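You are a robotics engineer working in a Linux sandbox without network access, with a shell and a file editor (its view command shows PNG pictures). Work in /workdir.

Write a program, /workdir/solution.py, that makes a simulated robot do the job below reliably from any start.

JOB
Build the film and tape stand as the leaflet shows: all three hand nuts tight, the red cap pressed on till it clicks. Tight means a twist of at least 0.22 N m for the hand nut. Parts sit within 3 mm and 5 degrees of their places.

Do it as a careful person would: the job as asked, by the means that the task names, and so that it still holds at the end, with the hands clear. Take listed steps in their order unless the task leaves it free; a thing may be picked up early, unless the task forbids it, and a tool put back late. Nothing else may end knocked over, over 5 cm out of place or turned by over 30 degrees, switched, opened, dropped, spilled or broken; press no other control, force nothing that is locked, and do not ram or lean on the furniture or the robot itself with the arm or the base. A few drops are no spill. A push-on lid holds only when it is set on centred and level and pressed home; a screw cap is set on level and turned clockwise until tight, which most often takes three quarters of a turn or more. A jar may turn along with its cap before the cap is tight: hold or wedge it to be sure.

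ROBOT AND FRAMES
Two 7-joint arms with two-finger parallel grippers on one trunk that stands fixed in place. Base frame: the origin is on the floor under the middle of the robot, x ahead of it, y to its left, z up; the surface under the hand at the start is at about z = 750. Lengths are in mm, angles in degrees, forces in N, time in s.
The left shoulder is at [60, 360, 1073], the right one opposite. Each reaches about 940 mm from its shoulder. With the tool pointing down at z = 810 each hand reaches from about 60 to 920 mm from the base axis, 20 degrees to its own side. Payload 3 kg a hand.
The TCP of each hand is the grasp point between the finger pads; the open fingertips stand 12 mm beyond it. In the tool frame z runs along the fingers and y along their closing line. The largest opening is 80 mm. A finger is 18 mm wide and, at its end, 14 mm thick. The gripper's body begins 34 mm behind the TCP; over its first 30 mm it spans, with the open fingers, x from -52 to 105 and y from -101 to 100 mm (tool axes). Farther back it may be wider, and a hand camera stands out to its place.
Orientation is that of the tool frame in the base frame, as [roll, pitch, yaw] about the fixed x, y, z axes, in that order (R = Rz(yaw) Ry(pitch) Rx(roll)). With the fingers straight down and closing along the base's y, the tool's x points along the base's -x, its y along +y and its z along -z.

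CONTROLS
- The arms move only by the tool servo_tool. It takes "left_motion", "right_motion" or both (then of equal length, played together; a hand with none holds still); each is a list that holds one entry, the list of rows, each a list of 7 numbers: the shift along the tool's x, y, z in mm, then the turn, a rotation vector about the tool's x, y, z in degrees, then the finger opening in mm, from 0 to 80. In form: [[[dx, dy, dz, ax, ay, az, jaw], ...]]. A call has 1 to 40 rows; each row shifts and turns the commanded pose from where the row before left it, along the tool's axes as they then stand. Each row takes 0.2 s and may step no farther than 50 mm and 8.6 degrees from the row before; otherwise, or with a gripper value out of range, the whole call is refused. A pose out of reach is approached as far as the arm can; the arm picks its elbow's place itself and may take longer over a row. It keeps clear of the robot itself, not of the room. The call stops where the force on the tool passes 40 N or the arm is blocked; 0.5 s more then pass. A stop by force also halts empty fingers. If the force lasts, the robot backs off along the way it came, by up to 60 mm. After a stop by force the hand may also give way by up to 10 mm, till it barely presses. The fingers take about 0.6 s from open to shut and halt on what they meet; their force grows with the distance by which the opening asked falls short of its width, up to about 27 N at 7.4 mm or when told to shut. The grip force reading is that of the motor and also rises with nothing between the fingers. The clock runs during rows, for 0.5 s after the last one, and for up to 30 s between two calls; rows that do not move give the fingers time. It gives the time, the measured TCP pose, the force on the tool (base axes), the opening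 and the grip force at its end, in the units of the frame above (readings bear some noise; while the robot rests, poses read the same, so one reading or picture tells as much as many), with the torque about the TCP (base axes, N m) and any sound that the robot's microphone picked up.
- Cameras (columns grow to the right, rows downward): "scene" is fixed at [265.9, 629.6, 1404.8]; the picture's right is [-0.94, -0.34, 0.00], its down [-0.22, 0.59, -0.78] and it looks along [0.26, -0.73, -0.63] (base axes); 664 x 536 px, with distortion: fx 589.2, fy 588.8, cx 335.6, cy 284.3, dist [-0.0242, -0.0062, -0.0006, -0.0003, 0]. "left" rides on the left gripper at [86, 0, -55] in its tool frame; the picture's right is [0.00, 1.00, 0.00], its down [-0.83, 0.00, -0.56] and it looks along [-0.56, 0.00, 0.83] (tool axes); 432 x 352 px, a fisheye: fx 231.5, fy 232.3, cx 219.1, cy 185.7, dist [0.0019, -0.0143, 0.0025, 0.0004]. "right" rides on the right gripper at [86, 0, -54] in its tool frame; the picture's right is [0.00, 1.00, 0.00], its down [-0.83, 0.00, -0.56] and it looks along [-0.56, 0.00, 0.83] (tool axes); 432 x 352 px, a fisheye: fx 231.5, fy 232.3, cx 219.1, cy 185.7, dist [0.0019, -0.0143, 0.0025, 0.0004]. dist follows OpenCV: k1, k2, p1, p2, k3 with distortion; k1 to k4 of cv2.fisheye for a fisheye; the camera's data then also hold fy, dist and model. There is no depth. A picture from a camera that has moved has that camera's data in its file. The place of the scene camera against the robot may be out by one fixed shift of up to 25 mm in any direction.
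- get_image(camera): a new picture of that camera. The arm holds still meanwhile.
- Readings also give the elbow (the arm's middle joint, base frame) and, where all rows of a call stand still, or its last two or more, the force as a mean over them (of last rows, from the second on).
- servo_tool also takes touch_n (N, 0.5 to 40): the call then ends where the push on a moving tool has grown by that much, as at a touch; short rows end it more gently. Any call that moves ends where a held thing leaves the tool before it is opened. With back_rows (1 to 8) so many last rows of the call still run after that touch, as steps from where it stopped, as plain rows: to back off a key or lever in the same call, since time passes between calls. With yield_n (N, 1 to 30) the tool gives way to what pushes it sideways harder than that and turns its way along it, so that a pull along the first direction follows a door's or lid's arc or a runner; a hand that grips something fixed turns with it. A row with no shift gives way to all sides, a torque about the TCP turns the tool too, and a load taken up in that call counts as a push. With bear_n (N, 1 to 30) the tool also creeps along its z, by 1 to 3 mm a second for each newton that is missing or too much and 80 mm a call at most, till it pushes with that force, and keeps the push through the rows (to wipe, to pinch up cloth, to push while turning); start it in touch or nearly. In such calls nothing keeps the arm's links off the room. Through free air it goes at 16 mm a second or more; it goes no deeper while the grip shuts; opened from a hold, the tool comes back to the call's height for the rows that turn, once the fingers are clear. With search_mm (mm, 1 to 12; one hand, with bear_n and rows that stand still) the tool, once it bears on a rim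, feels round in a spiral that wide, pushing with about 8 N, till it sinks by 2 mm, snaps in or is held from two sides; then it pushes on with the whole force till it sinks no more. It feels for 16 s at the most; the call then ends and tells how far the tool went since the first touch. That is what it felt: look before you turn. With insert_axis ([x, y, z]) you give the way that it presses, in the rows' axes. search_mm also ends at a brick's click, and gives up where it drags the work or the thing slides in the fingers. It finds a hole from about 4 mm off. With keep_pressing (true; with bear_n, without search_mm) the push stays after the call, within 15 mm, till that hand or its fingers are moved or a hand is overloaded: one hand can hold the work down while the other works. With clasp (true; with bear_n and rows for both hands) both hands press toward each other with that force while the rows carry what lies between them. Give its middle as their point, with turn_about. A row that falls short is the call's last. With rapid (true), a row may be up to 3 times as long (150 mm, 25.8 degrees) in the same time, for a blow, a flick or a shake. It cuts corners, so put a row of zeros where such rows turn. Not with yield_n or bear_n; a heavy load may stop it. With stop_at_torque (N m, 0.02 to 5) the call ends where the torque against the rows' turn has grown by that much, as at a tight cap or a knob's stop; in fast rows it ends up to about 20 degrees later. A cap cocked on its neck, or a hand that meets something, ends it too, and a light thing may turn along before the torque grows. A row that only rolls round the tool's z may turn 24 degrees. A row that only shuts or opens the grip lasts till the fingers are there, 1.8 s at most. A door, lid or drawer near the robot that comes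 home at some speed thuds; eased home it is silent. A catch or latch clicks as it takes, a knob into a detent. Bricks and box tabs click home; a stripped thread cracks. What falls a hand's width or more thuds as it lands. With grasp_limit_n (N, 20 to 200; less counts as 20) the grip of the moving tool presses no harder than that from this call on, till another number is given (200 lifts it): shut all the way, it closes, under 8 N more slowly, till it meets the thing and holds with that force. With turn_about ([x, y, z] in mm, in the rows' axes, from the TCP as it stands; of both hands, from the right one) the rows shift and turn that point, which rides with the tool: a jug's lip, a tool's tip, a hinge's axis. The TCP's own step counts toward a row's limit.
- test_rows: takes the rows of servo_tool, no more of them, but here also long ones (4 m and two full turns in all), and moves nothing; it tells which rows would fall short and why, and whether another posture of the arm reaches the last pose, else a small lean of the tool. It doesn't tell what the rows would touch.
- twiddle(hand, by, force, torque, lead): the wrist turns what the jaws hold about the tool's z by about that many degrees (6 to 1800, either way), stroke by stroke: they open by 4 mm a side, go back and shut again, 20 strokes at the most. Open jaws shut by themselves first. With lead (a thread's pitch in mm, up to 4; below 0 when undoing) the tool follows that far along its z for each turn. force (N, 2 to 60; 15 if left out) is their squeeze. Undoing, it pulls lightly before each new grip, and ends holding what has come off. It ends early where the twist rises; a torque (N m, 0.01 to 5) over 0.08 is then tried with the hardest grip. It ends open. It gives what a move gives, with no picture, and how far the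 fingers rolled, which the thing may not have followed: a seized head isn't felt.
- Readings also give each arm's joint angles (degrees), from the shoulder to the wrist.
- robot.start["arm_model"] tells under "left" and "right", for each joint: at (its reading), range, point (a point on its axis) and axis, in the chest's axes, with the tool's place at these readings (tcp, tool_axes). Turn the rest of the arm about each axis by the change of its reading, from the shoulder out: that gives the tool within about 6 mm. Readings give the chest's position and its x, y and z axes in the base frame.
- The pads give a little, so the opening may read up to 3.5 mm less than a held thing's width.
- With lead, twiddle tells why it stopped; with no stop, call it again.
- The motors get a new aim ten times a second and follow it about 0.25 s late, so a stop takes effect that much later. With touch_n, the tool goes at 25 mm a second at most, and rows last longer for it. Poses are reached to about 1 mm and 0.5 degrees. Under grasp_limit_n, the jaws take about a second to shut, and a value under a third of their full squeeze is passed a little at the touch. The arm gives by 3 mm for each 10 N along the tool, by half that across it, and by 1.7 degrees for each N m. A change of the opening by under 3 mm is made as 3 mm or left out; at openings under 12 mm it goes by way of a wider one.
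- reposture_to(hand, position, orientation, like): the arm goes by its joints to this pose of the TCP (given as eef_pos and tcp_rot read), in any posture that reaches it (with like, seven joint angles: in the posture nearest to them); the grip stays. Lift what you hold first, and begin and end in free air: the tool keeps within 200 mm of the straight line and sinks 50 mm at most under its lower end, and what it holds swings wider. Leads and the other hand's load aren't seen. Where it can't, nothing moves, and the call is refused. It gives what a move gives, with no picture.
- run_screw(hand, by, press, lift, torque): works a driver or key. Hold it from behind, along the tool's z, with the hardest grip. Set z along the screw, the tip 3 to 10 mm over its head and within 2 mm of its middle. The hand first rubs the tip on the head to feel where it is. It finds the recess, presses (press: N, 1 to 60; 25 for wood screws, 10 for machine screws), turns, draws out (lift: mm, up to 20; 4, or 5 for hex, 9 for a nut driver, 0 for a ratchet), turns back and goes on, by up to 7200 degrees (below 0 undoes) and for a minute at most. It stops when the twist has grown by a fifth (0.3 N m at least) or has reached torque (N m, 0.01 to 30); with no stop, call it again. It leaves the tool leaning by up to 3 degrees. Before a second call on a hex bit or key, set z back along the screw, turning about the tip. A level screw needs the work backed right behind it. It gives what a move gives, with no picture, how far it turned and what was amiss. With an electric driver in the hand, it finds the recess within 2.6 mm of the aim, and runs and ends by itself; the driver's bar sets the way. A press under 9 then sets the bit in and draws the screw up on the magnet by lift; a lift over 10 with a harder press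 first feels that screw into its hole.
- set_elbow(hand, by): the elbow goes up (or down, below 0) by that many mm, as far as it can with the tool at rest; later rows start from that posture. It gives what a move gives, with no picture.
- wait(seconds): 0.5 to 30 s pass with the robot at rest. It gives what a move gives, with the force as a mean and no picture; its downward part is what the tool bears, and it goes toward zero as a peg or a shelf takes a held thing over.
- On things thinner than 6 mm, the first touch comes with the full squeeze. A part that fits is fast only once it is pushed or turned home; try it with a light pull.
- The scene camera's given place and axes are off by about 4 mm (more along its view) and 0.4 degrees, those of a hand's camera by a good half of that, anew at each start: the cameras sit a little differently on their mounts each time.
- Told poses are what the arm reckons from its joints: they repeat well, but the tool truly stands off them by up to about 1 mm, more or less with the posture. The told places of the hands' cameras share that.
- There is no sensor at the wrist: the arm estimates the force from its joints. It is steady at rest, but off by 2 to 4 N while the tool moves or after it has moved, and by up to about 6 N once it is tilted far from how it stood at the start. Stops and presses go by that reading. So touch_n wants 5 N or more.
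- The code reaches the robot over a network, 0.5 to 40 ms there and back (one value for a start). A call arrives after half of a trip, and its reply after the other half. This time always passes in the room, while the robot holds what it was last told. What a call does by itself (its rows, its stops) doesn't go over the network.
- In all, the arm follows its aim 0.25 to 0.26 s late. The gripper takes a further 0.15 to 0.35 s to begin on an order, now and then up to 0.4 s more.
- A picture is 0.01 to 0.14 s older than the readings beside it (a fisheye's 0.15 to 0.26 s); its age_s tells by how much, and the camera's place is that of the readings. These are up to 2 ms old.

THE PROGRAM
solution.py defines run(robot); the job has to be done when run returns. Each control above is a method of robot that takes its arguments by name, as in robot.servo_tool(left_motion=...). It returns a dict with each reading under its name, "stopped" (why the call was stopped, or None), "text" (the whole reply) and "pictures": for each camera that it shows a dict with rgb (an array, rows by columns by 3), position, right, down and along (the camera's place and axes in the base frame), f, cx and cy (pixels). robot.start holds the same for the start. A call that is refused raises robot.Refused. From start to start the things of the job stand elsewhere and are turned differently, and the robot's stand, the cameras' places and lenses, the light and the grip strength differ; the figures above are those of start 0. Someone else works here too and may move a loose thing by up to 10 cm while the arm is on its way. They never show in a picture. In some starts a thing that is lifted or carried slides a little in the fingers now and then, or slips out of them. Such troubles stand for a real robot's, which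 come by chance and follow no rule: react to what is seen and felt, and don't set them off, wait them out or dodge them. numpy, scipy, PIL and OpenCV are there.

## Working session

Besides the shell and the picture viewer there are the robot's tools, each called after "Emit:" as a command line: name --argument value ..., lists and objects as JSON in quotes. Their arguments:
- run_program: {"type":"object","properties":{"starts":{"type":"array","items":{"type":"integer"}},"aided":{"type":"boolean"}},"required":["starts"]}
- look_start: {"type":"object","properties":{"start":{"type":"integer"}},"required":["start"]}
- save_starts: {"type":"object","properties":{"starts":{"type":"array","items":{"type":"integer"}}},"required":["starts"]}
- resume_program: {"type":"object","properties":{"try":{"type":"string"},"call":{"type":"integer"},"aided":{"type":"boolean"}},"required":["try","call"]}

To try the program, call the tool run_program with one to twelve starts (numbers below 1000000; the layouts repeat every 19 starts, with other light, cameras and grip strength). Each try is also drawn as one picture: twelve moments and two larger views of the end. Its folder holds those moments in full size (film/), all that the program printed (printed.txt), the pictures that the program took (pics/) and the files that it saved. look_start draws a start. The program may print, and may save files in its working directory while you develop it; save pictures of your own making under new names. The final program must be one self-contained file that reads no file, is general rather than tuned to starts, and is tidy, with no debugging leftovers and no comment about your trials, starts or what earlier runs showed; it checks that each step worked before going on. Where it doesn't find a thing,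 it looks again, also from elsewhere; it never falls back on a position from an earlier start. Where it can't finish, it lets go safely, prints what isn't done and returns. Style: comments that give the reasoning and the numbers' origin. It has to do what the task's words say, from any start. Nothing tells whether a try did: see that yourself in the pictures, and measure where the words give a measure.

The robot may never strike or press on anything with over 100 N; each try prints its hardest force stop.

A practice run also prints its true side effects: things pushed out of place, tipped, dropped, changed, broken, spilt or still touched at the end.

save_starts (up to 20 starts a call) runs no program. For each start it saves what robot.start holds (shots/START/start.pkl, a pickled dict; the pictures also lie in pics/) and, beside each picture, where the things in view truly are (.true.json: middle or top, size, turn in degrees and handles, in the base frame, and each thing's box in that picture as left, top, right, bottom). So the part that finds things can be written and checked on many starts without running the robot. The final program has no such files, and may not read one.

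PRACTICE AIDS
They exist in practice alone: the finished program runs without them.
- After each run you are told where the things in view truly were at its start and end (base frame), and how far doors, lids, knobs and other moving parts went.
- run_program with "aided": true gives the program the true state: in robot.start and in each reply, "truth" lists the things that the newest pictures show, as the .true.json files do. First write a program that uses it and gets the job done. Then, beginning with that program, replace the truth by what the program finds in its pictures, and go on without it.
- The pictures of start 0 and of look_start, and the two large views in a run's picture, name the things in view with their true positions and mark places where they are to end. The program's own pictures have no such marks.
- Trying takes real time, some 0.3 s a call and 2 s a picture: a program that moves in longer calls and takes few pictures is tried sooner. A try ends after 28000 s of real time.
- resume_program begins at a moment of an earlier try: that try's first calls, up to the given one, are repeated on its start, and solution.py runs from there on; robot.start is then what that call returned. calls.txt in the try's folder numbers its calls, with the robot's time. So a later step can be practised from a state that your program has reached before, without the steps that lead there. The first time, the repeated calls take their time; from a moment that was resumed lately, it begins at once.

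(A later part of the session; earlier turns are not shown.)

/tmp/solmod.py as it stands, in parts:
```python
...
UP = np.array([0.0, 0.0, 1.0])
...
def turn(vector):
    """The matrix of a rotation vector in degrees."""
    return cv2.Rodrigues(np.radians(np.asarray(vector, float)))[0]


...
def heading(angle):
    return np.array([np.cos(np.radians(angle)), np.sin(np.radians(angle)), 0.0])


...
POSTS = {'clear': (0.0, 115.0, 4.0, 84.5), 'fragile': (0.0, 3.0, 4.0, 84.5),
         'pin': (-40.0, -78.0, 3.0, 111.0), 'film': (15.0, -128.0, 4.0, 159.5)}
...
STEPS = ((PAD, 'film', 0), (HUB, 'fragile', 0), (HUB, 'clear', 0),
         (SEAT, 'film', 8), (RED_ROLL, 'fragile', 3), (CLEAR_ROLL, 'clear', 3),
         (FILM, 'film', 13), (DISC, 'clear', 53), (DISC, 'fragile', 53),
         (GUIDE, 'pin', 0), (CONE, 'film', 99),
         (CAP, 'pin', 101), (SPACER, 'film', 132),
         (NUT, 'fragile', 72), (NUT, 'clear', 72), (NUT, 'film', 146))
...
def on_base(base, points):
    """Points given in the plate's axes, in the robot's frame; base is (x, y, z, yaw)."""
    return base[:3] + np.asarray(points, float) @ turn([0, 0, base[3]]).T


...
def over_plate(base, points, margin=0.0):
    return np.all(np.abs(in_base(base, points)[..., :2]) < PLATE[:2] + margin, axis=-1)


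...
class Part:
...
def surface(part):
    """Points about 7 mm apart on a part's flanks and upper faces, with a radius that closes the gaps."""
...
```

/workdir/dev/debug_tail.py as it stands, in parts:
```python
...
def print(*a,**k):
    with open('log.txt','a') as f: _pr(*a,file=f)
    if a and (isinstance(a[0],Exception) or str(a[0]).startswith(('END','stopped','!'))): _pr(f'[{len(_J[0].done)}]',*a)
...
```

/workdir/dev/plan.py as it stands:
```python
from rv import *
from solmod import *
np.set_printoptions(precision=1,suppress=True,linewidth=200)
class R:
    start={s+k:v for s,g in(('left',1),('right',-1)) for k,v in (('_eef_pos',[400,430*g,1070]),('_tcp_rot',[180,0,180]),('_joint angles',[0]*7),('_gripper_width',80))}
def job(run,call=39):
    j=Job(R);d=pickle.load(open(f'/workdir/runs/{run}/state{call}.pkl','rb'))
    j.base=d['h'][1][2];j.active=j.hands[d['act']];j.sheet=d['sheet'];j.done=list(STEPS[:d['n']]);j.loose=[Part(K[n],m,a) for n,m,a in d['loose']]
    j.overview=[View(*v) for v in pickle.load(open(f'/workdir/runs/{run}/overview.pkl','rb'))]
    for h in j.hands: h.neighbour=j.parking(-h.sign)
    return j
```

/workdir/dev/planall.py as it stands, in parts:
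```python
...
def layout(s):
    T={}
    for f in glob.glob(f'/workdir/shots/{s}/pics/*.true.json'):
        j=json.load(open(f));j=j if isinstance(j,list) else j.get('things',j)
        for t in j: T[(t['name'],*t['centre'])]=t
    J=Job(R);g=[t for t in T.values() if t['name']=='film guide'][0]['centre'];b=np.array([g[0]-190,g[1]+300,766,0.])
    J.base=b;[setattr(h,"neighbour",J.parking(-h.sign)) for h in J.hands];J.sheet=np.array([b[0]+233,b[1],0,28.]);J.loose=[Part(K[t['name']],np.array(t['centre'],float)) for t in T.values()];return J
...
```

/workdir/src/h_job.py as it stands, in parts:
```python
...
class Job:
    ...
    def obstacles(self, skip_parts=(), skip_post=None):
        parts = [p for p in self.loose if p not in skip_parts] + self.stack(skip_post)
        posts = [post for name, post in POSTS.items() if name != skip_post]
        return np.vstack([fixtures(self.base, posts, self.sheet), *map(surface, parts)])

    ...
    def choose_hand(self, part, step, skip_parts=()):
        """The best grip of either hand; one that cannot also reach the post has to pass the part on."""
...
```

Emit:
run_program --starts '[139,142,143,144,145,146,147,148,149,150,151,152]'

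```text
start 139: the program ran to its end; ended at 1326 s after 419 calls; force stops 0; side effects: none; picture: runs/059_start139/film.png
truly, at the start (base frame, mm): tape hub middle [476.0, 307.0, 782.0], turned -26.0 degrees; clear tape roll middle [652.0, 454.0, 780.0], turned -76.0 degrees; cover disc middle [502.0, -181.0, 765.0], turned -177.0 degrees; tape hub middle [502.0, 464.0, 782.0], turned -60.0 degrees; red tape roll middle [656.0, 302.0, 780.0], turned 15.0 degrees; cover disc middle [513.0, -309.0, 765.0], turned -90.0 degrees; brake pad middle [811.0, -283.0, 754.0], turned -175.0 degrees; film seat middle [614.0, -249.0, 766.0], turned -175.0 degrees; black film roll middle [626.0, -354.0, 806.0], turned -114.0 degrees; film cone middle [623.0, -158.0, 772.0], turned -90.0 degrees; brass spacer middle [629.0, 1.0, 763.0], turned 56.0 degrees; film guide middle [713.0, -240.0, 806.0], turned -90.0 degrees; pin cap middle [621.0, 168.0, 764.0], turned -19.0 degrees; hand nut middle [690.0, 136.0, 764.0], turned 33.0 degrees; hand nut middle [672.0, 66.0, 764.0], turned 172.0 degrees; hand nut middle [717.0, -22.0, 764.0], turned 159.0 degrees
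truly, at the end (base frame, mm): clear tape roll middle [523.0, 175.0, 793.0], turned -75.0 degrees; cover disc middle [523.0, 64.0, 828.0], turned -69.0 degrees; red tape roll middle [524.0, 63.0, 793.0], turned -78.0 degrees; cover disc middle [522.0, 175.0, 828.0], turned -111.0 degrees; brake pad middle [537.0, -68.0, 770.0], turned 174.0 degrees; film seat middle [537.0, -67.0, 784.0], turned -176.0 degrees; black film roll middle [537.0, -68.0, 829.0], turned -112.0 degrees; film cone middle [537.0, -68.0, 881.0], turned -89.0 degrees; brass spacer middle [537.0, -67.0, 905.0], turned 65.0 degrees; film guide middle [483.0, -18.0, 816.0], turned -168.0 degrees; pin cap middle [483.0, -18.0, 875.0], turned -20.0 degrees; hand nut middle [522.0, 175.0, 846.0], turned 17.0 degrees; hand nut middle [523.0, 63.0, 846.0], turned 161.0 degrees; hand nut middle [537.0, -68.0, 920.0], turned 85.0 degrees; washcloth middle [530.0, -498.0, 772.0], its own corners [[519.0, -546.0, 753.0], [591.0, -458.0, 753.0], [496.0, -477.0, 789.0], [437.0, -568.0, 753.0]], 28% lying open; teal t-shirt middle [321.0, -536.0, 787.0], its own corners (two of the hem, then the upper outer ends) [[320.0, -616.0, 752.0], [310.0, -542.0, 751.0], [414.0, -487.0, 751.0], [238.0, -590.0, 751.0]], the middle of its top edge [334.0, -452.0, 755.0], 19% lying open
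[6] ! STOP c 161 stopped in row 6 (right hand): the held thing left the tool; the commanded pose is now the measured one
[6] the right hand was stopped in row 6 (right hand): the held thing left the tool; the commanded pose is now the measured one
[16] END t 1326.1 calls 419 pics 123 cpu 76 elbow [225. 220.]

start 142: the program ran to its end; ended at 1312 s after 407 calls; force stops 0; side effects: none; picture: runs/059_start142/film.png
truly, at the start (base frame, mm): tape hub middle [523.0, 150.0, 782.0], turned -90.0 degrees; clear tape roll middle [723.0, 293.0, 780.0], turned 40.0 degrees; cover disc middle [513.0, -335.0, 765.0], turned -90.0 degrees; tape hub middle [489.0, 328.0, 782.0], turned 45.0 degrees; red tape roll middle [668.0, 146.0, 780.0], turned -90.0 degrees; cover disc middle [513.0, -459.0, 765.0], turned -90.0 degrees; brake pad middle [710.0, -315.0, 760.0], turned -90.0 degrees; film seat middle [813.0, -439.0, 760.0], turned -156.0 degrees; black film roll middle [652.0, -500.0, 806.0], turned 13.0 degrees; film cone middle [703.0, -93.0, 772.0], turned 159.0 degrees; brass spacer middle [703.0, -196.0, 763.0], turned -94.0 degrees; film guide middle [713.0, -390.0, 806.0], turned -90.0 degrees; pin cap middle [643.0, -85.0, 764.0], turned -103.0 degrees; hand nut middle [637.0, 34.0, 764.0], turned 61.0 degrees; hand nut middle [694.0, 7.0, 764.0], turned 71.0 degrees; hand nut middle [623.0, -230.0, 764.0], turned 19.0 degrees
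truly, at the end (base frame, mm): tape hub middle [521.0, 26.0, 792.0], turned -78.0 degrees; clear tape roll middle [521.0, 26.0, 793.0], turned 41.0 degrees; cover disc middle [520.0, -85.0, 828.0], turned -57.0 degrees; tape hub middle [520.0, -86.0, 792.0], turned 66.0 degrees; red tape roll middle [520.0, -85.0, 793.0], turned -116.0 degrees; cover disc middle [520.0, 26.0, 828.0], turned -69.0 degrees; brake pad middle [536.0, -217.0, 770.0], turned -76.0 degrees; film seat middle [535.0, -217.0, 784.0], turned -155.0 degrees; black film roll middle [535.0, -217.0, 829.0], turned 11.0 degrees; film cone middle [536.0, -217.0, 881.0], turned 164.0 degrees; brass spacer middle [536.0, -217.0, 905.0], turned -95.0 degrees; film guide middle [481.0, -168.0, 816.0], turned -83.0 degrees; pin cap middle [481.0, -167.0, 875.0], turned -71.0 degrees; hand nut middle [520.0, 26.0, 846.0], turned 52.0 degrees; hand nut middle [521.0, -86.0, 846.0], turned -32.0 degrees; hand nut middle [536.0, -217.0, 920.0], turned -19.0 degrees
[8] ! STOP c 196 stopped in row 7 (right hand): the held thing left the tool; the commanded pose is now the measured one
[8] the right hand was stopped in row 7 (right hand): the held thing left the tool; the commanded pose is now the measured one
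[16] END t 1312.5 calls 407 pics 120 cpu 77 elbow [366. 270.]

start 143: the program ran to its end; ended at 1126 s after 335 calls; force stops 0; side effects: none; picture: runs/059_start143/film.png
truly, at the start (base frame, mm): tape hub middle [477.0, 210.0, 782.0], turned -89.0 degrees; clear tape roll middle [706.0, 355.0, 780.0], turned -149.0 degrees; cover disc middle [513.0, -285.0, 765.0], turned -90.0 degrees; tape hub middle [529.0, 355.0, 782.0], turned -19.0 degrees; red tape roll middle [646.0, 205.0, 780.0], turned -89.0 degrees; cover disc middle [514.0, -447.0, 765.0], turned 108.0 degrees; brake pad middle [763.0, -410.0, 758.0], turned -83.0 degrees; film seat middle [633.0, -345.0, 766.0], turned -90.0 degrees; black film roll middle [658.0, -432.0, 806.0], turned -90.0 degrees; film cone middle [623.0, -258.0, 772.0], turned -90.0 degrees; brass spacer middle [669.0, 117.0, 763.0], turned -147.0 degrees; film guide middle [713.0, -340.0, 806.0], turned -90.0 degrees; pin cap middle [647.0, -124.0, 764.0], turned -104.0 degrees; hand nut middle [717.0, 28.0, 764.0], turned 180.0 degrees; hand nut middle [643.0, 45.0, 764.0], turned 26.0 degrees; hand nut middle [708.0, -45.0, 764.0], turned -40.0 degrees
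truly, at the end (base frame, mm): tape hub middle [522.0, 76.0, 792.0], turned -84.0 degrees; clear tape roll middle [522.0, 76.0, 793.0], turned -149.0 degrees; cover disc middle [522.0, -37.0, 828.0], turned -96.0 degrees; red tape roll middle [522.0, -37.0, 793.0], turned -63.0 degrees; cover disc middle [522.0, 75.0, 828.0], turned 98.0 degrees; brake pad middle [536.0, -167.0, 770.0], turned -83.0 degrees; film seat middle [536.0, -167.0, 784.0], turned -91.0 degrees; black film roll middle [536.0, -167.0, 829.0], turned -92.0 degrees; film cone middle [536.0, -167.0, 881.0], turned -88.0 degrees; brass spacer middle [536.0, -168.0, 905.0], turned -152.0 degrees; film guide middle [482.0, -118.0, 816.0], turned -40.0 degrees; pin cap middle [482.0, -118.0, 875.0], turned -91.0 degrees; hand nut middle [536.0, -168.0, 920.0], turned 165.0 degrees; hand nut middle [522.0, -37.0, 846.0], turned 30.0 degrees; hand nut middle [522.0, 75.0, 846.0], turned -60.0 degrees; teal t-shirt middle [321.0, -636.0, 787.0], its own corners (two of the hem, then the upper outer ends) [[320.0, -716.0, 752.0], [309.0, -642.0, 751.0], [414.0, -587.0, 751.0], [238.0, -690.0, 751.0]], the middle of its top edge [334.0, -552.0, 755.0], 19% lying open
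[16] END t 1126.2 calls 335 pics 91 cpu 55 elbow [278.  43.]

start 144: the program ran to its end; ended at 1184 s after 348 calls; force stops 0; side effects: none; picture: runs/059_start144/film.png
truly, at the start (base frame, mm): tape hub middle [419.0, 212.0, 780.0], turned 16.0 degrees; clear tape roll middle [733.0, 349.0, 780.0], turned -123.0 degrees; cover disc middle [513.0, -285.0, 765.0], turned -90.0 degrees; tape hub middle [439.0, 343.0, 782.0], turned -73.0 degrees; red tape roll middle [668.0, 196.0, 780.0], turned -90.0 degrees; cover disc middle [513.0, -409.0, 765.0], turned -90.0 degrees; brake pad middle [800.0, -341.0, 754.0], turned -134.0 degrees; film seat middle [626.0, -361.0, 766.0], turned 178.0 degrees; black film roll middle [736.0, -482.0, 804.0], turned 49.0 degrees; film cone middle [634.0, -198.0, 772.0], turned 38.0 degrees; brass spacer middle [614.0, 16.0, 763.0], turned 70.0 degrees; film guide middle [713.0, -340.0, 806.0], turned -90.0 degrees; pin cap middle [691.0, 2.0, 764.0], turned -74.0 degrees; hand nut middle [692.0, -102.0, 764.0], turned 147.0 degrees; hand nut middle [705.0, 80.0, 764.0], turned -124.0 degrees; hand nut middle [623.0, 91.0, 764.0], turned 135.0 degrees
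truly, at the end (base frame, mm): clear tape roll middle [521.0, 76.0, 793.0], turned -122.0 degrees; cover disc middle [521.0, -36.0, 828.0], turned 180.0 degrees; red tape roll middle [522.0, -36.0, 793.0], turned -61.0 degrees; cover disc middle [521.0, 75.0, 828.0], turned -74.0 degrees; brake pad middle [537.0, -167.0, 770.0], turned -137.0 degrees; film seat middle [536.0, -167.0, 784.0], turned 177.0 degrees; black film roll middle [537.0, -167.0, 829.0], turned 49.0 degrees; film cone middle [537.0, -167.0, 881.0], turned 34.0 degrees; brass spacer middle [536.0, -167.0, 905.0], turned 59.0 degrees; film guide middle [482.0, -117.0, 816.0], turned -31.0 degrees; pin cap middle [482.0, -117.0, 875.0], turned -73.0 degrees; hand nut middle [521.0, 76.0, 846.0], turned 135.0 degrees; hand nut middle [522.0, -36.0, 846.0], turned 166.0 degrees; hand nut middle [537.0, -167.0, 920.0], turned 115.0 degrees; teal t-shirt middle [321.0, -636.0, 787.0], its own corners (two of the hem, then the upper outer ends) [[320.0, -716.0, 752.0], [309.0, -642.0, 751.0], [414.0, -587.0, 751.0], [238.0, -690.0, 751.0]], the middle of its top edge [334.0, -552.0, 755.0], 19% lying open; washcloth middle [530.0, -598.0, 772.0], its own corners [[519.0, -646.0, 753.0], [591.0, -558.0, 753.0], [496.0, -577.0, 789.0], [437.0, -668.0, 753.0]], 28% lying open
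[16] END t 1184.0 calls 348 pics 95 cpu 65 elbow [202. 261.]

start 145: the program ran to its end; ended at 1227 s after 376 calls; force stops 0; side effects: none; picture: runs/059_start145/film.png
truly, at the start (base frame, mm): tape hub middle [531.0, 149.0, 782.0], turned 99.0 degrees; clear tape roll middle [755.0, 293.0, 780.0], turned 67.0 degrees; cover disc middle [563.0, -335.0, 765.0], turned -90.0 degrees; tape hub middle [579.0, 287.0, 782.0], turned 0.0 degrees; red tape roll middle [718.0, 146.0, 780.0], turned -90.0 degrees; cover disc middle [560.0, -483.0, 765.0], turned -154.0 degrees; brake pad middle [760.0, -315.0, 760.0], turned -90.0 degrees; film seat middle [831.0, -398.0, 760.0], turned -24.0 degrees; black film roll middle [683.0, -512.0, 806.0], turned 17.0 degrees; film cone middle [673.0, -308.0, 772.0], turned -90.0 degrees; brass spacer middle [781.0, -19.0, 763.0], turned 11.0 degrees; film guide middle [763.0, -390.0, 806.0], turned -90.0 degrees; pin cap middle [685.0, -206.0, 764.0], turned -116.0 degrees; hand nut middle [686.0, -105.0, 764.0], turned 97.0 degrees; hand nut middle [770.0, -149.0, 764.0], turned 71.0 degrees; hand nut middle [768.0, -86.0, 764.0], turned -172.0 degrees
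truly, at the end (base frame, mm): tape hub middle [573.0, 25.0, 792.0], turned 101.0 degrees; clear tape roll middle [573.0, 26.0, 793.0], turned 73.0 degrees; cover disc middle [572.0, -88.0, 828.0], turned 169.0 degrees; tape hub middle [572.0, -87.0, 792.0], turned 30.0 degrees; red tape roll middle [572.0, -87.0, 793.0], turned -177.0 degrees; cover disc middle [573.0, 25.0, 828.0], turned 179.0 degrees; brake pad middle [587.0, -218.0, 770.0], turned -10.0 degrees; film seat middle [587.0, -219.0, 784.0], turned -28.0 degrees; black film roll middle [587.0, -219.0, 829.0], turned 14.0 degrees; film cone middle [587.0, -218.0, 881.0], turned -90.0 degrees; brass spacer middle [587.0, -218.0, 905.0], turned 2.0 degrees; film guide middle [533.0, -168.0, 816.0], turned -96.0 degrees; pin cap middle [533.0, -168.0, 875.0], turned -86.0 degrees; hand nut middle [573.0, -87.0, 846.0], turned -9.0 degrees; hand nut middle [573.0, 25.0, 846.0], turned 53.0 degrees; hand nut middle [587.0, -218.0, 920.0], turned -178.0 degrees
[16] END t 1226.5 calls 376 pics 98 cpu 65 elbow [364. 174.]

start 146: the program ran to its end; ended at 1566 s after 543 calls; force stops 0; side effects: none; picture: runs/059_start146/film.png
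truly, at the start (base frame, mm): tape hub middle [536.0, 172.0, 782.0], turned -40.0 degrees; clear tape roll middle [718.0, 278.0, 780.0], turned -90.0 degrees; cover disc middle [563.0, -335.0, 765.0], turned -90.0 degrees; tape hub middle [544.0, 311.0, 782.0], turned -87.0 degrees; red tape roll middle [718.0, 146.0, 780.0], turned -90.0 degrees; cover disc middle [563.0, -459.0, 765.0], turned -90.0 degrees; brake pad middle [738.0, -314.0, 760.0], turned -157.0 degrees; film seat middle [817.0, -412.0, 764.0], turned 100.0 degrees; black film roll middle [729.0, -495.0, 806.0], turned -54.0 degrees; film cone middle [697.0, -133.0, 772.0], turned 45.0 degrees; brass spacer middle [712.0, -209.0, 763.0], turned 142.0 degrees; film guide middle [763.0, -390.0, 806.0], turned -90.0 degrees; pin cap middle [700.0, -249.0, 764.0], turned -117.0 degrees; hand nut middle [751.0, -9.0, 764.0], turned -129.0 degrees; hand nut middle [726.0, 55.0, 764.0], turned 135.0 degrees; hand nut middle [698.0, -18.0, 764.0], turned -90.0 degrees
truly, at the end (base frame, mm): clear tape roll middle [572.0, 24.0, 793.0], turned -84.0 degrees; cover disc middle [573.0, -88.0, 828.0], turned -87.0 degrees; tape hub middle [572.0, -88.0, 792.0], turned -59.0 degrees; red tape roll middle [573.0, -89.0, 793.0], turned -83.0 degrees; cover disc middle [572.0, 25.0, 828.0], turned -120.0 degrees; brake pad middle [587.0, -219.0, 770.0], turned -156.0 degrees; film seat middle [587.0, -219.0, 784.0], turned 98.0 degrees; black film roll middle [587.0, -219.0, 829.0], turned -37.0 degrees; film cone middle [587.0, -218.0, 881.0], turned 43.0 degrees; brass spacer middle [587.0, -219.0, 905.0], turned 131.0 degrees; film guide middle [533.0, -168.0, 816.0], turned -29.0 degrees; pin cap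 middle [533.0, -169.0, 875.0], turned -62.0 degrees; hand nut middle [587.0, -219.0, 920.0], turned -146.0 degrees; hand nut middle [572.0, 24.0, 846.0], turned 115.0 degrees; hand nut middle [573.0, -88.0, 846.0], turned -84.0 degrees; teal t-shirt middle [371.0, -686.0, 787.0], its own corners (two of the hem, then the upper outer ends) [[370.0, -766.0, 752.0], [359.0, -692.0, 751.0], [464.0, -637.0, 751.0], [288.0, -740.0, 751.0]], the middle of its top edge [384.0, -602.0, 755.0], 19% lying open
[4] ! STOP c 123 stopped in row 5 (left hand): the held thing left the tool; the commanded pose is now the measured one
[4] the red tape roll has slipped out of the fingers
[4] ! STOP c 182 stopped in row 5 (left hand): the held thing left the tool; the commanded pose is now the measured one
[4] the red tape roll has slipped out of the fingers
[6] ! STOP c 277 stopped in row 6 (right hand): the held thing left the tool; the commanded pose is now the measured one
[6] the black film roll did not come up
[16] END t 1566.2 calls 543 pics 176 cpu 115 elbow [257. 337.]

start 147: the program ran to its end; ended at 1148 s after 590 calls; force stops 0; side effects: none; picture: runs/059_start147/film.png
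truly, at the start (base frame, mm): tape hub middle [523.0, 200.0, 782.0], turned -90.0 degrees; clear tape roll middle [733.0, 327.0, 780.0], turned 166.0 degrees; cover disc middle [513.0, -285.0, 765.0], turned -90.0 degrees; tape hub middle [439.0, 321.0, 782.0], turned 100.0 degrees; red tape roll middle [668.0, 196.0, 780.0], turned -90.0 degrees; cover disc middle [514.0, -454.0, 765.0], turned 96.0 degrees; brake pad middle [637.0, -357.0, 760.0], turned -109.0 degrees; film seat middle [788.0, -404.0, 760.0], turned -119.0 degrees; black film roll middle [669.0, -485.0, 804.0], turned 95.0 degrees; film cone middle [644.0, -220.0, 772.0], turned -90.0 degrees; brass spacer middle [616.0, 23.0, 763.0], turned -10.0 degrees; film guide middle [713.0, -340.0, 806.0], turned -90.0 degrees; pin cap middle [668.0, -39.0, 764.0], turned 100.0 degrees; hand nut middle [633.0, 105.0, 764.0], turned -90.0 degrees; hand nut middle [703.0, 100.0, 764.0], turned -90.0 degrees; hand nut middle [646.0, -79.0, 764.0], turned 180.0 degrees
truly, at the end (base frame, mm): clear tape roll middle [525.0, 75.0, 793.0], turned 169.0 degrees; cover disc middle [523.0, -37.0, 828.0], turned -84.0 degrees; red tape roll middle [522.0, -37.0, 793.0], turned -63.0 degrees; cover disc middle [524.0, 75.0, 828.0], turned 120.0 degrees; brake pad middle [538.0, -168.0, 770.0], turned -123.0 degrees; film seat middle [538.0, -168.0, 784.0], turned -115.0 degrees; black film roll middle [538.0, -168.0, 829.0], turned 94.0 degrees; film cone middle [537.0, -168.0, 881.0], turned -100.0 degrees; brass spacer middle [596.0, -167.0, 763.0], turned -11.0 degrees; film guide middle [483.0, -117.0, 816.0], turned -135.0 degrees; pin cap middle [483.0, -118.0, 875.0], turned 48.0 degrees; hand nut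 middle [633.0, 105.0, 764.0], turned -90.0 degrees; hand nut middle [703.0, 100.0, 764.0], turned -90.0 degrees; hand nut middle [646.0, -79.0, 764.0], turned 180.0 degrees; stand base middle [523.0, -40.0, 841.0], turned -90.0 degrees; stand board middle [598.0, -40.0, 764.0], turned -90.0 degrees
[12] ! STOP c 282 stopped in row 5 (left hand): the held thing left the tool; the commanded pose is now the measured one
[12] the brass spacer has slipped out of the fingers
[12] ! STOP c 347 stopped in row 16 (left hand): the held thing left the tool; the commanded pose is now the measured one
[12] the left hand was stopped in row 16 (left hand): the held thing left the tool; the commanded pose is now the measured one
[12] no hand gets at the brass spacer
[12] no hand gets at the brass spacer
[12] no hand gets at the brass spacer
[12] no hand gets at the brass spacer
[12] no hand gets at the brass spacer
[12] stopped, as the brass spacer is not home on its post; not done:
[12] END t 1148.3 calls 590 pics 208 cpu 118 elbow [239. 273.]

start 148: the program ran to its end; ended at 1296 s after 407 calls; force stops 0; side effects: none; picture: runs/059_start148/film.png
truly, at the start (base frame, mm): tape hub middle [573.0, 150.0, 782.0], turned -90.0 degrees; clear tape roll middle [781.0, 296.0, 780.0], turned 146.0 degrees; cover disc middle [563.0, -335.0, 765.0], turned -90.0 degrees; tape hub middle [500.0, 347.0, 782.0], turned 48.0 degrees; red tape roll middle [718.0, 146.0, 780.0], turned -90.0 degrees; cover disc middle [546.0, -485.0, 765.0], turned -42.0 degrees; brake pad middle [858.0, -346.0, 754.0], turned -180.0 degrees; film seat middle [683.0, -395.0, 766.0], turned -90.0 degrees; black film roll middle [735.0, -500.0, 806.0], turned 48.0 degrees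; film cone middle [680.0, -114.0, 772.0], turned -82.0 degrees; brass spacer middle [763.0, -159.0, 763.0], turned 100.0 degrees; film guide middle [763.0, -390.0, 806.0], turned -90.0 degrees; pin cap middle [742.0, -224.0, 764.0], turned -26.0 degrees; hand nut middle [683.0, 55.0, 764.0], turned -90.0 degrees; hand nut middle [741.0, 54.0, 764.0], turned 120.0 degrees; hand nut middle [757.0, -39.0, 764.0], turned 94.0 degrees
truly, at the end (base frame, mm): clear tape roll middle [572.0, 25.0, 793.0], turned 150.0 degrees; cover disc middle [573.0, -87.0, 828.0], turned 169.0 degrees; red tape roll middle [572.0, -88.0, 793.0], turned -58.0 degrees; cover disc middle [572.0, 26.0, 828.0], turned -43.0 degrees; brake pad middle [587.0, -218.0, 770.0], turned -146.0 degrees; film seat middle [587.0, -217.0, 784.0], turned -92.0 degrees; black film roll middle [587.0, -218.0, 829.0], turned 43.0 degrees; film cone middle [586.0, -218.0, 881.0], turned -104.0 degrees; brass spacer middle [586.0, -218.0, 905.0], turned 110.0 degrees; film guide middle [533.0, -168.0, 816.0], turned -95.0 degrees; pin cap middle [533.0, -168.0, 875.0], turned -67.0 degrees; hand nut middle [587.0, -218.0, 920.0], turned -54.0 degrees; hand nut middle [572.0, -87.0, 846.0], turned 85.0 degrees; hand nut middle [572.0, 25.0, 846.0], turned 80.0 degrees; teal t-shirt middle [371.0, -686.0, 787.0], its own corners (two of the hem, then the upper outer ends) [[370.0, -766.0, 752.0], [359.0, -692.0, 751.0], [464.0, -637.0, 751.0], [288.0, -740.0, 751.0]], the middle of its top edge [384.0, -602.0, 755.0], 19% lying open; washcloth middle [580.0, -648.0, 772.0], its own corners [[569.0, -696.0, 753.0], [641.0, -608.0, 753.0], [546.0, -627.0, 789.0], [487.0, -718.0, 753.0]], 28% lying open
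[13] ! STOP c 295 stopped in row 5 (left hand): the held thing left the tool; the commanded pose is now the measured one
[13] the left hand was stopped in row 5 (left hand): the held thing left the tool; the commanded pose is now the measured one
[16] END t 1296.2 calls 407 pics 119 cpu 75 elbow [347. 117.]

start 149: the program ran to its end; ended at 1469 s after 469 calls; force stops 0; side effects: none; picture: runs/059_start149/film.png
truly, at the start (base frame, mm): tape hub middle [573.0, 200.0, 782.0], turned -90.0 degrees; clear tape roll middle [640.0, 330.0, 780.0], turned 94.0 degrees; cover disc middle [563.0, -285.0, 765.0], turned -90.0 degrees; tape hub middle [508.0, 336.0, 782.0], turned -163.0 degrees; red tape roll middle [783.0, 308.0, 780.0], turned -11.0 degrees; cover disc middle [563.0, -409.0, 765.0], turned -90.0 degrees; brake pad middle [883.0, -361.0, 754.0], turned 75.0 degrees; film seat middle [741.0, -281.0, 766.0], turned 68.0 degrees; black film roll middle [719.0, -445.0, 806.0], turned 124.0 degrees; film cone middle [700.0, -107.0, 772.0], turned 162.0 degrees; brass spacer middle [702.0, -12.0, 763.0], turned -142.0 degrees; film guide middle [763.0, -340.0, 806.0], turned -90.0 degrees; pin cap middle [748.0, -10.0, 764.0], turned 130.0 degrees; hand nut middle [772.0, -85.0, 764.0], turned 84.0 degrees; hand nut middle [702.0, 158.0, 764.0], turned 15.0 degrees; hand nut middle [758.0, 152.0, 764.0], turned 126.0 degrees
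truly, at the end (base frame, mm): clear tape roll middle [573.0, 76.0, 793.0], turned 90.0 degrees; cover disc middle [572.0, -36.0, 828.0], turned -97.0 degrees; red tape roll middle [572.0, -35.0, 793.0], turned 20.0 degrees; cover disc middle [573.0, 75.0, 828.0], turned -107.0 degrees; brake pad middle [587.0, -168.0, 770.0], turned -171.0 degrees; film seat middle [587.0, -168.0, 784.0], turned 29.0 degrees; black film roll middle [587.0, -168.0, 829.0], turned 125.0 degrees; film cone middle [587.0, -168.0, 881.0], turned -169.0 degrees; brass spacer middle [586.0, -168.0, 905.0], turned -134.0 degrees; film guide middle [533.0, -119.0, 816.0], turned -38.0 degrees; pin cap middle [533.0, -118.0, 875.0], turned 141.0 degrees; hand nut middle [587.0, -168.0, 920.0], turned 57.0 degrees; hand nut middle [573.0, -37.0, 846.0], turned -67.0 degrees; hand nut middle [572.0, 75.0, 846.0], turned 110.0 degrees; teal t-shirt middle [371.0, -636.0, 787.0], its own corners (two of the hem, then the upper outer ends) [[370.0, -716.0, 752.0], [359.0, -642.0, 751.0], [464.0, -587.0, 751.0], [288.0, -690.0, 751.0]], the middle of its top edge [384.0, -552.0, 755.0], 19% lying open; washcloth middle [580.0, -598.0, 772.0], its own corners [[569.0, -646.0, 753.0], [641.0, -558.0, 753.0], [546.0, -577.0, 789.0], [487.0, -668.0, 753.0]], 28% lying open
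[3] ! STOP c 123 stopped in row 10 (right hand): the held thing left the tool; the commanded pose is now the measured one
[3] the right hand was stopped in row 10 (right hand): the held thing left the tool; the commanded pose is now the measured one
[10] ! STOP c 301 stopped in row 5 (right hand): the held thing left the tool; the commanded pose is now the measured one
[10] the right hand was stopped in row 5 (right hand): the held thing left the tool; the commanded pose is now the measured one
[16] END t 1468.8 calls 469 pics 146 cpu 97 elbow [312. 116.]

start 150: the program ran to its end; ended at 1497 s after 499 calls; force stops 0; side effects: none; picture: runs/059_start150/film.png
truly, at the start (base frame, mm): tape hub middle [427.0, 93.0, 781.0], turned 177.0 degrees; clear tape roll middle [668.0, 228.0, 780.0], turned -90.0 degrees; cover disc middle [513.0, -385.0, 765.0], turned -90.0 degrees; tape hub middle [451.0, 267.0, 782.0], turned 116.0 degrees; red tape roll middle [668.0, 96.0, 780.0], turned -90.0 degrees; cover disc middle [507.0, -544.0, 765.0], turned 114.0 degrees; brake pad middle [809.0, -477.0, 754.0], turned 26.0 degrees; film seat middle [633.0, -445.0, 766.0], turned -90.0 degrees; black film roll middle [611.0, -567.0, 806.0], turned -4.0 degrees; film cone middle [623.0, -358.0, 772.0], turned -90.0 degrees; brass spacer middle [622.0, -165.0, 763.0], turned 71.0 degrees; film guide middle [713.0, -440.0, 806.0], turned -90.0 degrees; pin cap middle [724.0, -123.0, 764.0], turned -110.0 degrees; hand nut middle [708.0, -171.0, 764.0], turned -141.0 degrees; hand nut middle [662.0, -230.0, 764.0], turned -69.0 degrees; hand nut middle [671.0, -22.0, 764.0], turned 178.0 degrees
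truly, at the end (base frame, mm): tape hub middle [523.0, -26.0, 792.0], turned 174.0 degrees; clear tape roll middle [524.0, -26.0, 793.0], turned -85.0 degrees; cover disc middle [522.0, -138.0, 828.0], turned -149.0 degrees; tape hub middle [522.0, -138.0, 792.0], turned 146.0 degrees; red tape roll middle [523.0, -138.0, 793.0], turned 172.0 degrees; cover disc middle [523.0, -25.0, 828.0], turned 108.0 degrees; brake pad middle [535.0, -269.0, 770.0], turned 111.0 degrees; film seat middle [535.0, -269.0, 784.0], turned -89.0 degrees; black film roll middle [535.0, -270.0, 829.0], turned -1.0 degrees; film cone middle [535.0, -269.0, 881.0], turned -75.0 degrees; brass spacer middle [535.0, -269.0, 905.0], turned 53.0 degrees; film guide middle [482.0, -219.0, 816.0], turned -129.0 degrees; pin cap middle [481.0, -219.0, 875.0], turned 36.0 degrees; hand nut middle [523.0, -26.0, 846.0], turned -159.0 degrees; hand nut middle [535.0, -269.0, 920.0], turned 62.0 degrees; hand nut middle [522.0, -138.0, 846.0], turned 124.0 degrees
[1] the tape hub has slipped out of the fingers
[8] ! STOP c 213 stopped in row 6 (right hand): the held thing left the tool; the commanded pose is now the measured one
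[8] the right hand was stopped in row 6 (right hand): the held thing left the tool; the commanded pose is now the measured one
[10] ! STOP c 306 stopped in row 6 (right hand): the held thing left the tool; the commanded pose is now the measured one
[10] the film cone has slipped out of the fingers
[16] END t 1497.2 calls 499 pics 150 cpu 93 elbow [382. 363.]

start 151: the program ran to its end; ended at 1356 s after 431 calls; force stops 0; side effects: none; picture: runs/059_start151/film.png
truly, at the start (base frame, mm): tape hub middle [523.0, 200.0, 782.0], turned -90.0 degrees; clear tape roll middle [757.0, 349.0, 779.0], turned 103.0 degrees; cover disc middle [513.0, -285.0, 765.0], turned -90.0 degrees; tape hub middle [508.0, 384.0, 782.0], turned 104.0 degrees; red tape roll middle [668.0, 196.0, 780.0], turned -90.0 degrees; cover disc middle [513.0, -409.0, 765.0], turned -90.0 degrees; brake pad middle [824.0, -346.0, 754.0], turned 65.0 degrees; film seat middle [627.0, -271.0, 766.0], turned 61.0 degrees; black film roll middle [763.0, -434.0, 804.0], turned 145.0 degrees; film cone middle [708.0, -112.0, 772.0], turned -74.0 degrees; brass spacer middle [616.0, -44.0, 763.0], turned 150.0 degrees; film guide middle [713.0, -340.0, 806.0], turned -90.0 degrees; pin cap middle [722.0, -27.0, 764.0], turned 18.0 degrees; hand nut middle [675.0, -26.0, 764.0], turned -14.0 degrees; hand nut middle [662.0, 93.0, 764.0], turned -97.0 degrees; hand nut middle [637.0, -183.0, 764.0], turned -143.0 degrees
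truly, at the end (base frame, mm): tape hub middle [521.0, 76.0, 792.0], turned -96.0 degrees; clear tape roll middle [521.0, 75.0, 793.0], turned 104.0 degrees; cover disc middle [522.0, -36.0, 828.0], turned -85.0 degrees; tape hub middle [521.0, -37.0, 792.0], turned 84.0 degrees; red tape roll middle [521.0, -37.0, 793.0], turned -63.0 degrees; cover disc middle [522.0, 75.0, 828.0], turned -73.0 degrees; brake pad middle [537.0, -168.0, 770.0], turned 34.0 degrees; film seat middle [536.0, -168.0, 784.0], turned 64.0 degrees; black film roll middle [536.0, -168.0, 829.0], turned 152.0 degrees; film cone middle [536.0, -168.0, 881.0], turned -73.0 degrees; brass spacer middle [536.0, -167.0, 905.0], turned 170.0 degrees; film guide middle [483.0, -118.0, 816.0], turned -136.0 degrees; pin cap middle [482.0, -118.0, 875.0], turned 12.0 degrees; hand nut middle [521.0, 75.0, 846.0], turned -31.0 degrees; hand nut middle [522.0, -37.0, 846.0], turned -146.0 degrees; hand nut middle [537.0, -168.0, 920.0], turned 110.0 degrees
[0] the brake pad does not go on its post
[16] END t 1356.2 calls 431 pics 119 cpu 84 elbow [267. 366.]

start 152: the program ran to its end; ended at 1183 s after 357 calls; force stops 0; side effects: none; picture: runs/059_start152/film.png
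truly, at the start (base frame, mm): tape hub middle [494.0, 114.0, 782.0], turned 17.0 degrees; clear tape roll middle [643.0, 255.0, 780.0], turned -136.0 degrees; cover disc middle [513.0, -385.0, 765.0], turned -90.0 degrees; tape hub middle [468.0, 262.0, 782.0], turned 77.0 degrees; red tape roll middle [668.0, 96.0, 780.0], turned -90.0 degrees; cover disc middle [513.0, -509.0, 765.0], turned -90.0 degrees; brake pad middle [825.0, -410.0, 754.0], turned 130.0 degrees; film seat middle [809.0, -505.0, 760.0], turned 152.0 degrees; black film roll middle [665.0, -583.0, 804.0], turned -39.0 degrees; film cone middle [623.0, -358.0, 772.0], turned -90.0 degrees; brass spacer middle [696.0, -146.0, 763.0], turned 25.0 degrees; film guide middle [713.0, -440.0, 806.0], turned -90.0 degrees; pin cap middle [644.0, -158.0, 764.0], turned -131.0 degrees; hand nut middle [633.0, 5.0, 764.0], turned -90.0 degrees; hand nut middle [661.0, -236.0, 764.0], turned 102.0 degrees; hand nut middle [706.0, -50.0, 764.0], turned 162.0 degrees
truly, at the end (base frame, mm): tape hub middle [521.0, -24.0, 792.0], turned 10.0 degrees; clear tape roll middle [520.0, -24.0, 793.0], turned -133.0 degrees; cover disc middle [522.0, -137.0, 828.0], turned -82.0 degrees; red tape roll middle [521.0, -137.0, 793.0], turned -60.0 degrees; cover disc middle [521.0, -25.0, 828.0], turned -67.0 degrees; brake pad middle [536.0, -267.0, 770.0], turned -148.0 degrees; film seat middle [537.0, -268.0, 784.0], turned 152.0 degrees; black film roll middle [536.0, -268.0, 829.0], turned -37.0 degrees; film cone middle [536.0, -267.0, 881.0], turned -89.0 degrees; brass spacer middle [536.0, -268.0, 905.0], turned 30.0 degrees; film guide middle [482.0, -218.0, 816.0], turned -138.0 degrees; pin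 cap middle [482.0, -218.0, 875.0], turned 164.0 degrees; hand nut middle [521.0, -25.0, 846.0], turned -103.0 degrees; hand nut middle [537.0, -267.0, 920.0], turned 83.0 degrees; hand nut middle [522.0, -137.0, 846.0], turned 74.0 degrees; teal t-shirt middle [321.0, -736.0, 787.0], its own corners (two of the hem, then the upper outer ends) [[320.0, -816.0, 752.0], [309.0, -742.0, 751.0], [414.0, -687.0, 751.0], [238.0, -790.0, 751.0]], the middle of its top edge [334.0, -652.0, 755.0], 19% lying open
[16] END t 1183.4 calls 357 pics 97 cpu 65 elbow [367. 131.]
```

```bash
cd /workdir; sed -n '/STEP 12/,$p' runs/059_start147/log.txt | grep -v -E "JOINTS|^    \[\(|base v|reposture" | cut -c1-170 | head -40; echo; sed -n '/STEP 0/,/STEP 1 /p' runs/059_start151/log.txt | grep -E " 93[0-9]\.|load|not go" | cut -c1-75 | awk '{printf "%s | ", $4" "$(NF>8?8:NF)" "$7} END{print ""}' | cut -c1-1200
```

```text
STEP 12 brass spacer film t=542 c272 cpu=43 resume@271
  grip v78 left brass spacer m=[615.7  21.7 761.5] ax=[0. 0.] r=1.19 tcp=[615.7  21.7 768. ] yaw=-172 lean=[ 0. -0.] w20 spare=145
    l t=564 c280 touch [615.5  21.6 768.4] y-172 F[-0.9 -0.3  2.6] w42.0 g0.3  
    l t=565 c281 jaw [615.6  21.5 768.4] y-173 F[-1.6 -0.1  3.5] w18.1 g35.1  
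! STOP c 282 stopped in row 5 (left hand): the held thing left the tool; the commanded pose is now the measured one
    l t=566 c282 move [615.4  22.  817.4] y-173 F[-1.2 -1.6  0.3] w0.0 g26.9 ng left the tool; the commanded pose is now the measured one 
the brass spacer has slipped out of the fingers
    l t=568 c283 jaw [615.5  21.9 817.4] y-173 F[-1.3 -1.6  0.6] w0.0 g26.8  
    l t=569 c284 jaw [615.5  21.9 817.4] y-173 F[-1.3 -1.5  0.5] w36.0 g0.0  
RISE None
  anyway v[98, 99, 100, 101, 102] [615.6  22.3 763.9] -> brass spacer m=[616.7  22.3 762.5] ax=[-0.  0.] r=1.15 t0 e185
SURVEY 4 of 4 [] 
  grip v103 left brass spacer m=[616.4  22.5 762.4] ax=[0. 0.] r=1.15 tcp=[616.4  22.5 768.9] yaw=-172 lean=[ 0. -0.] w20 spare=145
    l t=685 c343 touch [616.1  22.8 768.8] y-172 F[-1.  -1.2  0.5] w42.0 g0.1  
    l t=686 c344 jaw [616.2  22.8 768.9] y-172 F[-0.9 -1.1  0.6] w18.1 g35.3  
  load v104 foot=[ 0.   0.7 13.5] ax=[-0.  0.] r=1.08
! STOP c 347 stopped in row 16 (left hand): the held thing left the tool; the commanded pose is now the measured one
    l t=693 c347 move [ 576.7 -167.7  951.7] y-169 F[-1.1 -0.9 -2.4] w0.0 g27.3 ng left the tool; the commanded pose is now the measured one thud
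the left hand was stopped in row 16 (left hand): the held thing left the tool; the commanded pose is now the measured one
    l t=694 c348 jaw [ 576.8 -167.7  951.4] y-169 F[-1.5 -0.9 -2.1] w0.0 g27.1  
    l t=696 c349 jaw [ 576.8 -167.7  951.4] y-169 F[-1.5 -0.9 -2.1] w36.0 g0.0  
RISE None
  anyway v[124, 125, 126, 127, 128] [ 595.6 -165.6  762.1] -> brass spacer m=[ 595.4 -166.1  761.6] ax=[ 0. -0.] r=1.20 t0 e73
SURVEY 4 of 4 [] 
no hand gets at the brass spacer
    r t=809 c405 jaw [ 595.3 -165.4  899.7] y190 F[ 1.5  0.  -2.1] w80.0 g0.1  
    r t=810 c406 jaw [ 595.3 -165.4  899.7] y190 F[ 1.4  0.1 -2.1] w80.0 g0.0  
RISE None
SURVEY 4 of 4 [] 
no hand gets at the brass spacer
    l t=897 c452 jaw [ 653.8  160.4 1010.5] y-110 F[-0.4  1.  -0.1] w80.0 g0.1  
    l t=898 c453 jaw [ 653.8  160.4 1010.5] y-110 F[-0.4  0.9  0. ] w80.0 g0.0  
RISE None
SURVEY 4 of 4 [] 
no hand gets at the brass spacer
    r t=974 c495 jaw [ 653.5 -241.7 1012.4] y110 F[0.9 1.7 0.2] w80.0 g0.0  
    r t=975 c496 jaw [ 653.5 -241.7 1012.4] y110 F[0.9 1.6 0.2] w80.0 g0.2  
RISE None
SURVEY 4 of 4 [] 
no hand gets at the brass spacer

-0.5 0. ax=[ | -0.5 0.2 ax=[ | 0.1 0.2] ax=[-0.2 | 1.9 r=0.74 0.2] | touch 938.2] -172. | touch 938.3] -168.2 | touch 938.4] -169.8 | search 936.6] -171.5 | touch 936.7] -171.4 | 1.6 -0. 8.6 | does its on | 1.8 -0. 8.6 | -0.3 -0. ax=[-0.4 | -0.3 ] -0. | touch 938.4] -167.8 | touch 938.4] -166.7 | touch 938.2] -167.6 | search 937.8] -167.6 | touch 938. -167.9 | search 937.5] -167.9 | touch 937.1] -168. | -0.4 ] -0. | jaw 937.1] -168. | 
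```

```bash
cd /workdir && cat > dev/plannear.py <<'EOF'
# a part has dropped on or close by the stand, near its own post; standing (t0) or on its side (t90)
from planall import *
seed,N=int(sys.argv[1]),int(sys.argv[2]);tot=0;cnt=0
for name,tilt in [(K2,int(t)) for a in sys.argv[3:] for n,t in [a.split(',')] for K2 in K if n in K2]:
    rng=np.random.default_rng(seed);kind=K[name];bad=[];t0=time.time()
    for k in range(N):
        J=layout(int(rng.integers(19)));n=int(rng.choice([i for i,s in enumerate(STEPS) if s[0] is kind]));J.done=list(STEPS[:n])
        for s in STEPS[:n+1]: J.loose.remove(next(p for p in J.loose if p.kind is s[0]))
        obs=J.obstacles();obs=obs[(obs[:,3]>0)&(obs[:,3]<100)];J.active=J.hands[1]
        while True:
            q=np.array([*POSTS[STEPS[n][1]][:2],0])+rng.uniform(30,130)*heading(rng.uniform(0,360))
            p=Part(kind,on_base(J.base,q),turn(tilt*heading(rng.uniform(0,360)))@UP)
            on=over_plate(J.base,p.middle);p.middle=p.middle+UP*((766 if on else 756 if q[0]>-75 else 750)-p.bottom)
            s=surface(p)
            if not on and (over_plate(J.base,s[:,:3])&(s[:,2]<766)).any(): continue
            if min(np.linalg.norm(obs[:,:3]-x[:3],axis=1).min() for x in s[::3])>5: break
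        J.loose.append(p)
        near=sorted(J.loose,key=lambda o:np.linalg.norm(o.middle-p.middle))[1:4]
        if not J.choose_hand(p,None,near): bad.append(f'{q[0]:.0f},{q[1]:.0f}')
    tot+=len(bad);cnt+=N
    print(name,tilt,f'{len(bad)}/{N}',' '.join(bad),f'{time.time()-t0:.0f}s',flush=True)
print('total',tot,cnt)
EOF
(dev/py -u dev/plannear.py 1 30 spacer,0 cap,0 nut,0 cone,0 seat,0 disc,0 > /tmp/a.txt &) ; dev/py -u dev/plannear.py 1 30 spacer,90 cap,90 nut,70 guide,90 > /tmp/b.txt; sleep 5; cat /tmp/a.txt /tmp/b.txt
```

```text
brass spacer 0 15/30 -43,-111 35,-61 -43,-123 58,-104 -30,-123 21,-182 -12,-66 -23,-99 72,-83 4,-195 -47,-145 13,-74 20,-184 -53,-51 -9,-71 28s
pin cap 0 13/30 -80,-4 5,-87 -70,-107 43,-159 -59,-102 -8,-166 48,-64 17,-186 -34,-132 -73,-45 -13,-182 -78,-75 -22,-157 34s
hand nut 0 10/30 34,-61 -80,24 58,-104 -18,-90 -79,29 -45,-110 18,-76 -52,-46 50,67 58,-81 36s
film cone 0 2/30 -47,-145 -39,-156 13s
film seat 0 2/30 -34,-101 -8,-74 14s
cover disc 0 1/30 -47,-88 15s
total 43 180
brass spacer 90 14/30 -43,-111 35,-61 -43,-123 78,-44 58,-104 -30,-123 -18,-95 58,-39 -34,-101 -72,-88 -48,-107 -9,-71 -28,-130 22,-187 51s
pin cap 90 19/30 -94,-50 -80,-4 -98,-73 5,-87 -70,-107 78,-48 43,-159 -59,-102 -8,-166 48,-64 17,-186 -34,-132 -73,-45 -89,-51 -51,-145 -77,-140 -13,-182 -78,-75 -22,-157 22s
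hand nut 70 16/30 34,-61 78,-6 -111,-141 -82,45 -80,24 58,-104 73,-31 -79,-83 -59,35 -87,54 86,-91 -90,-87 50,67 89,22 72,-179 104,46 34s
film guide 90 6/30 -108,-100 -78,-49 -101,15 -74,-179 -12,-62 -95,-96 31s
total 55 120
```

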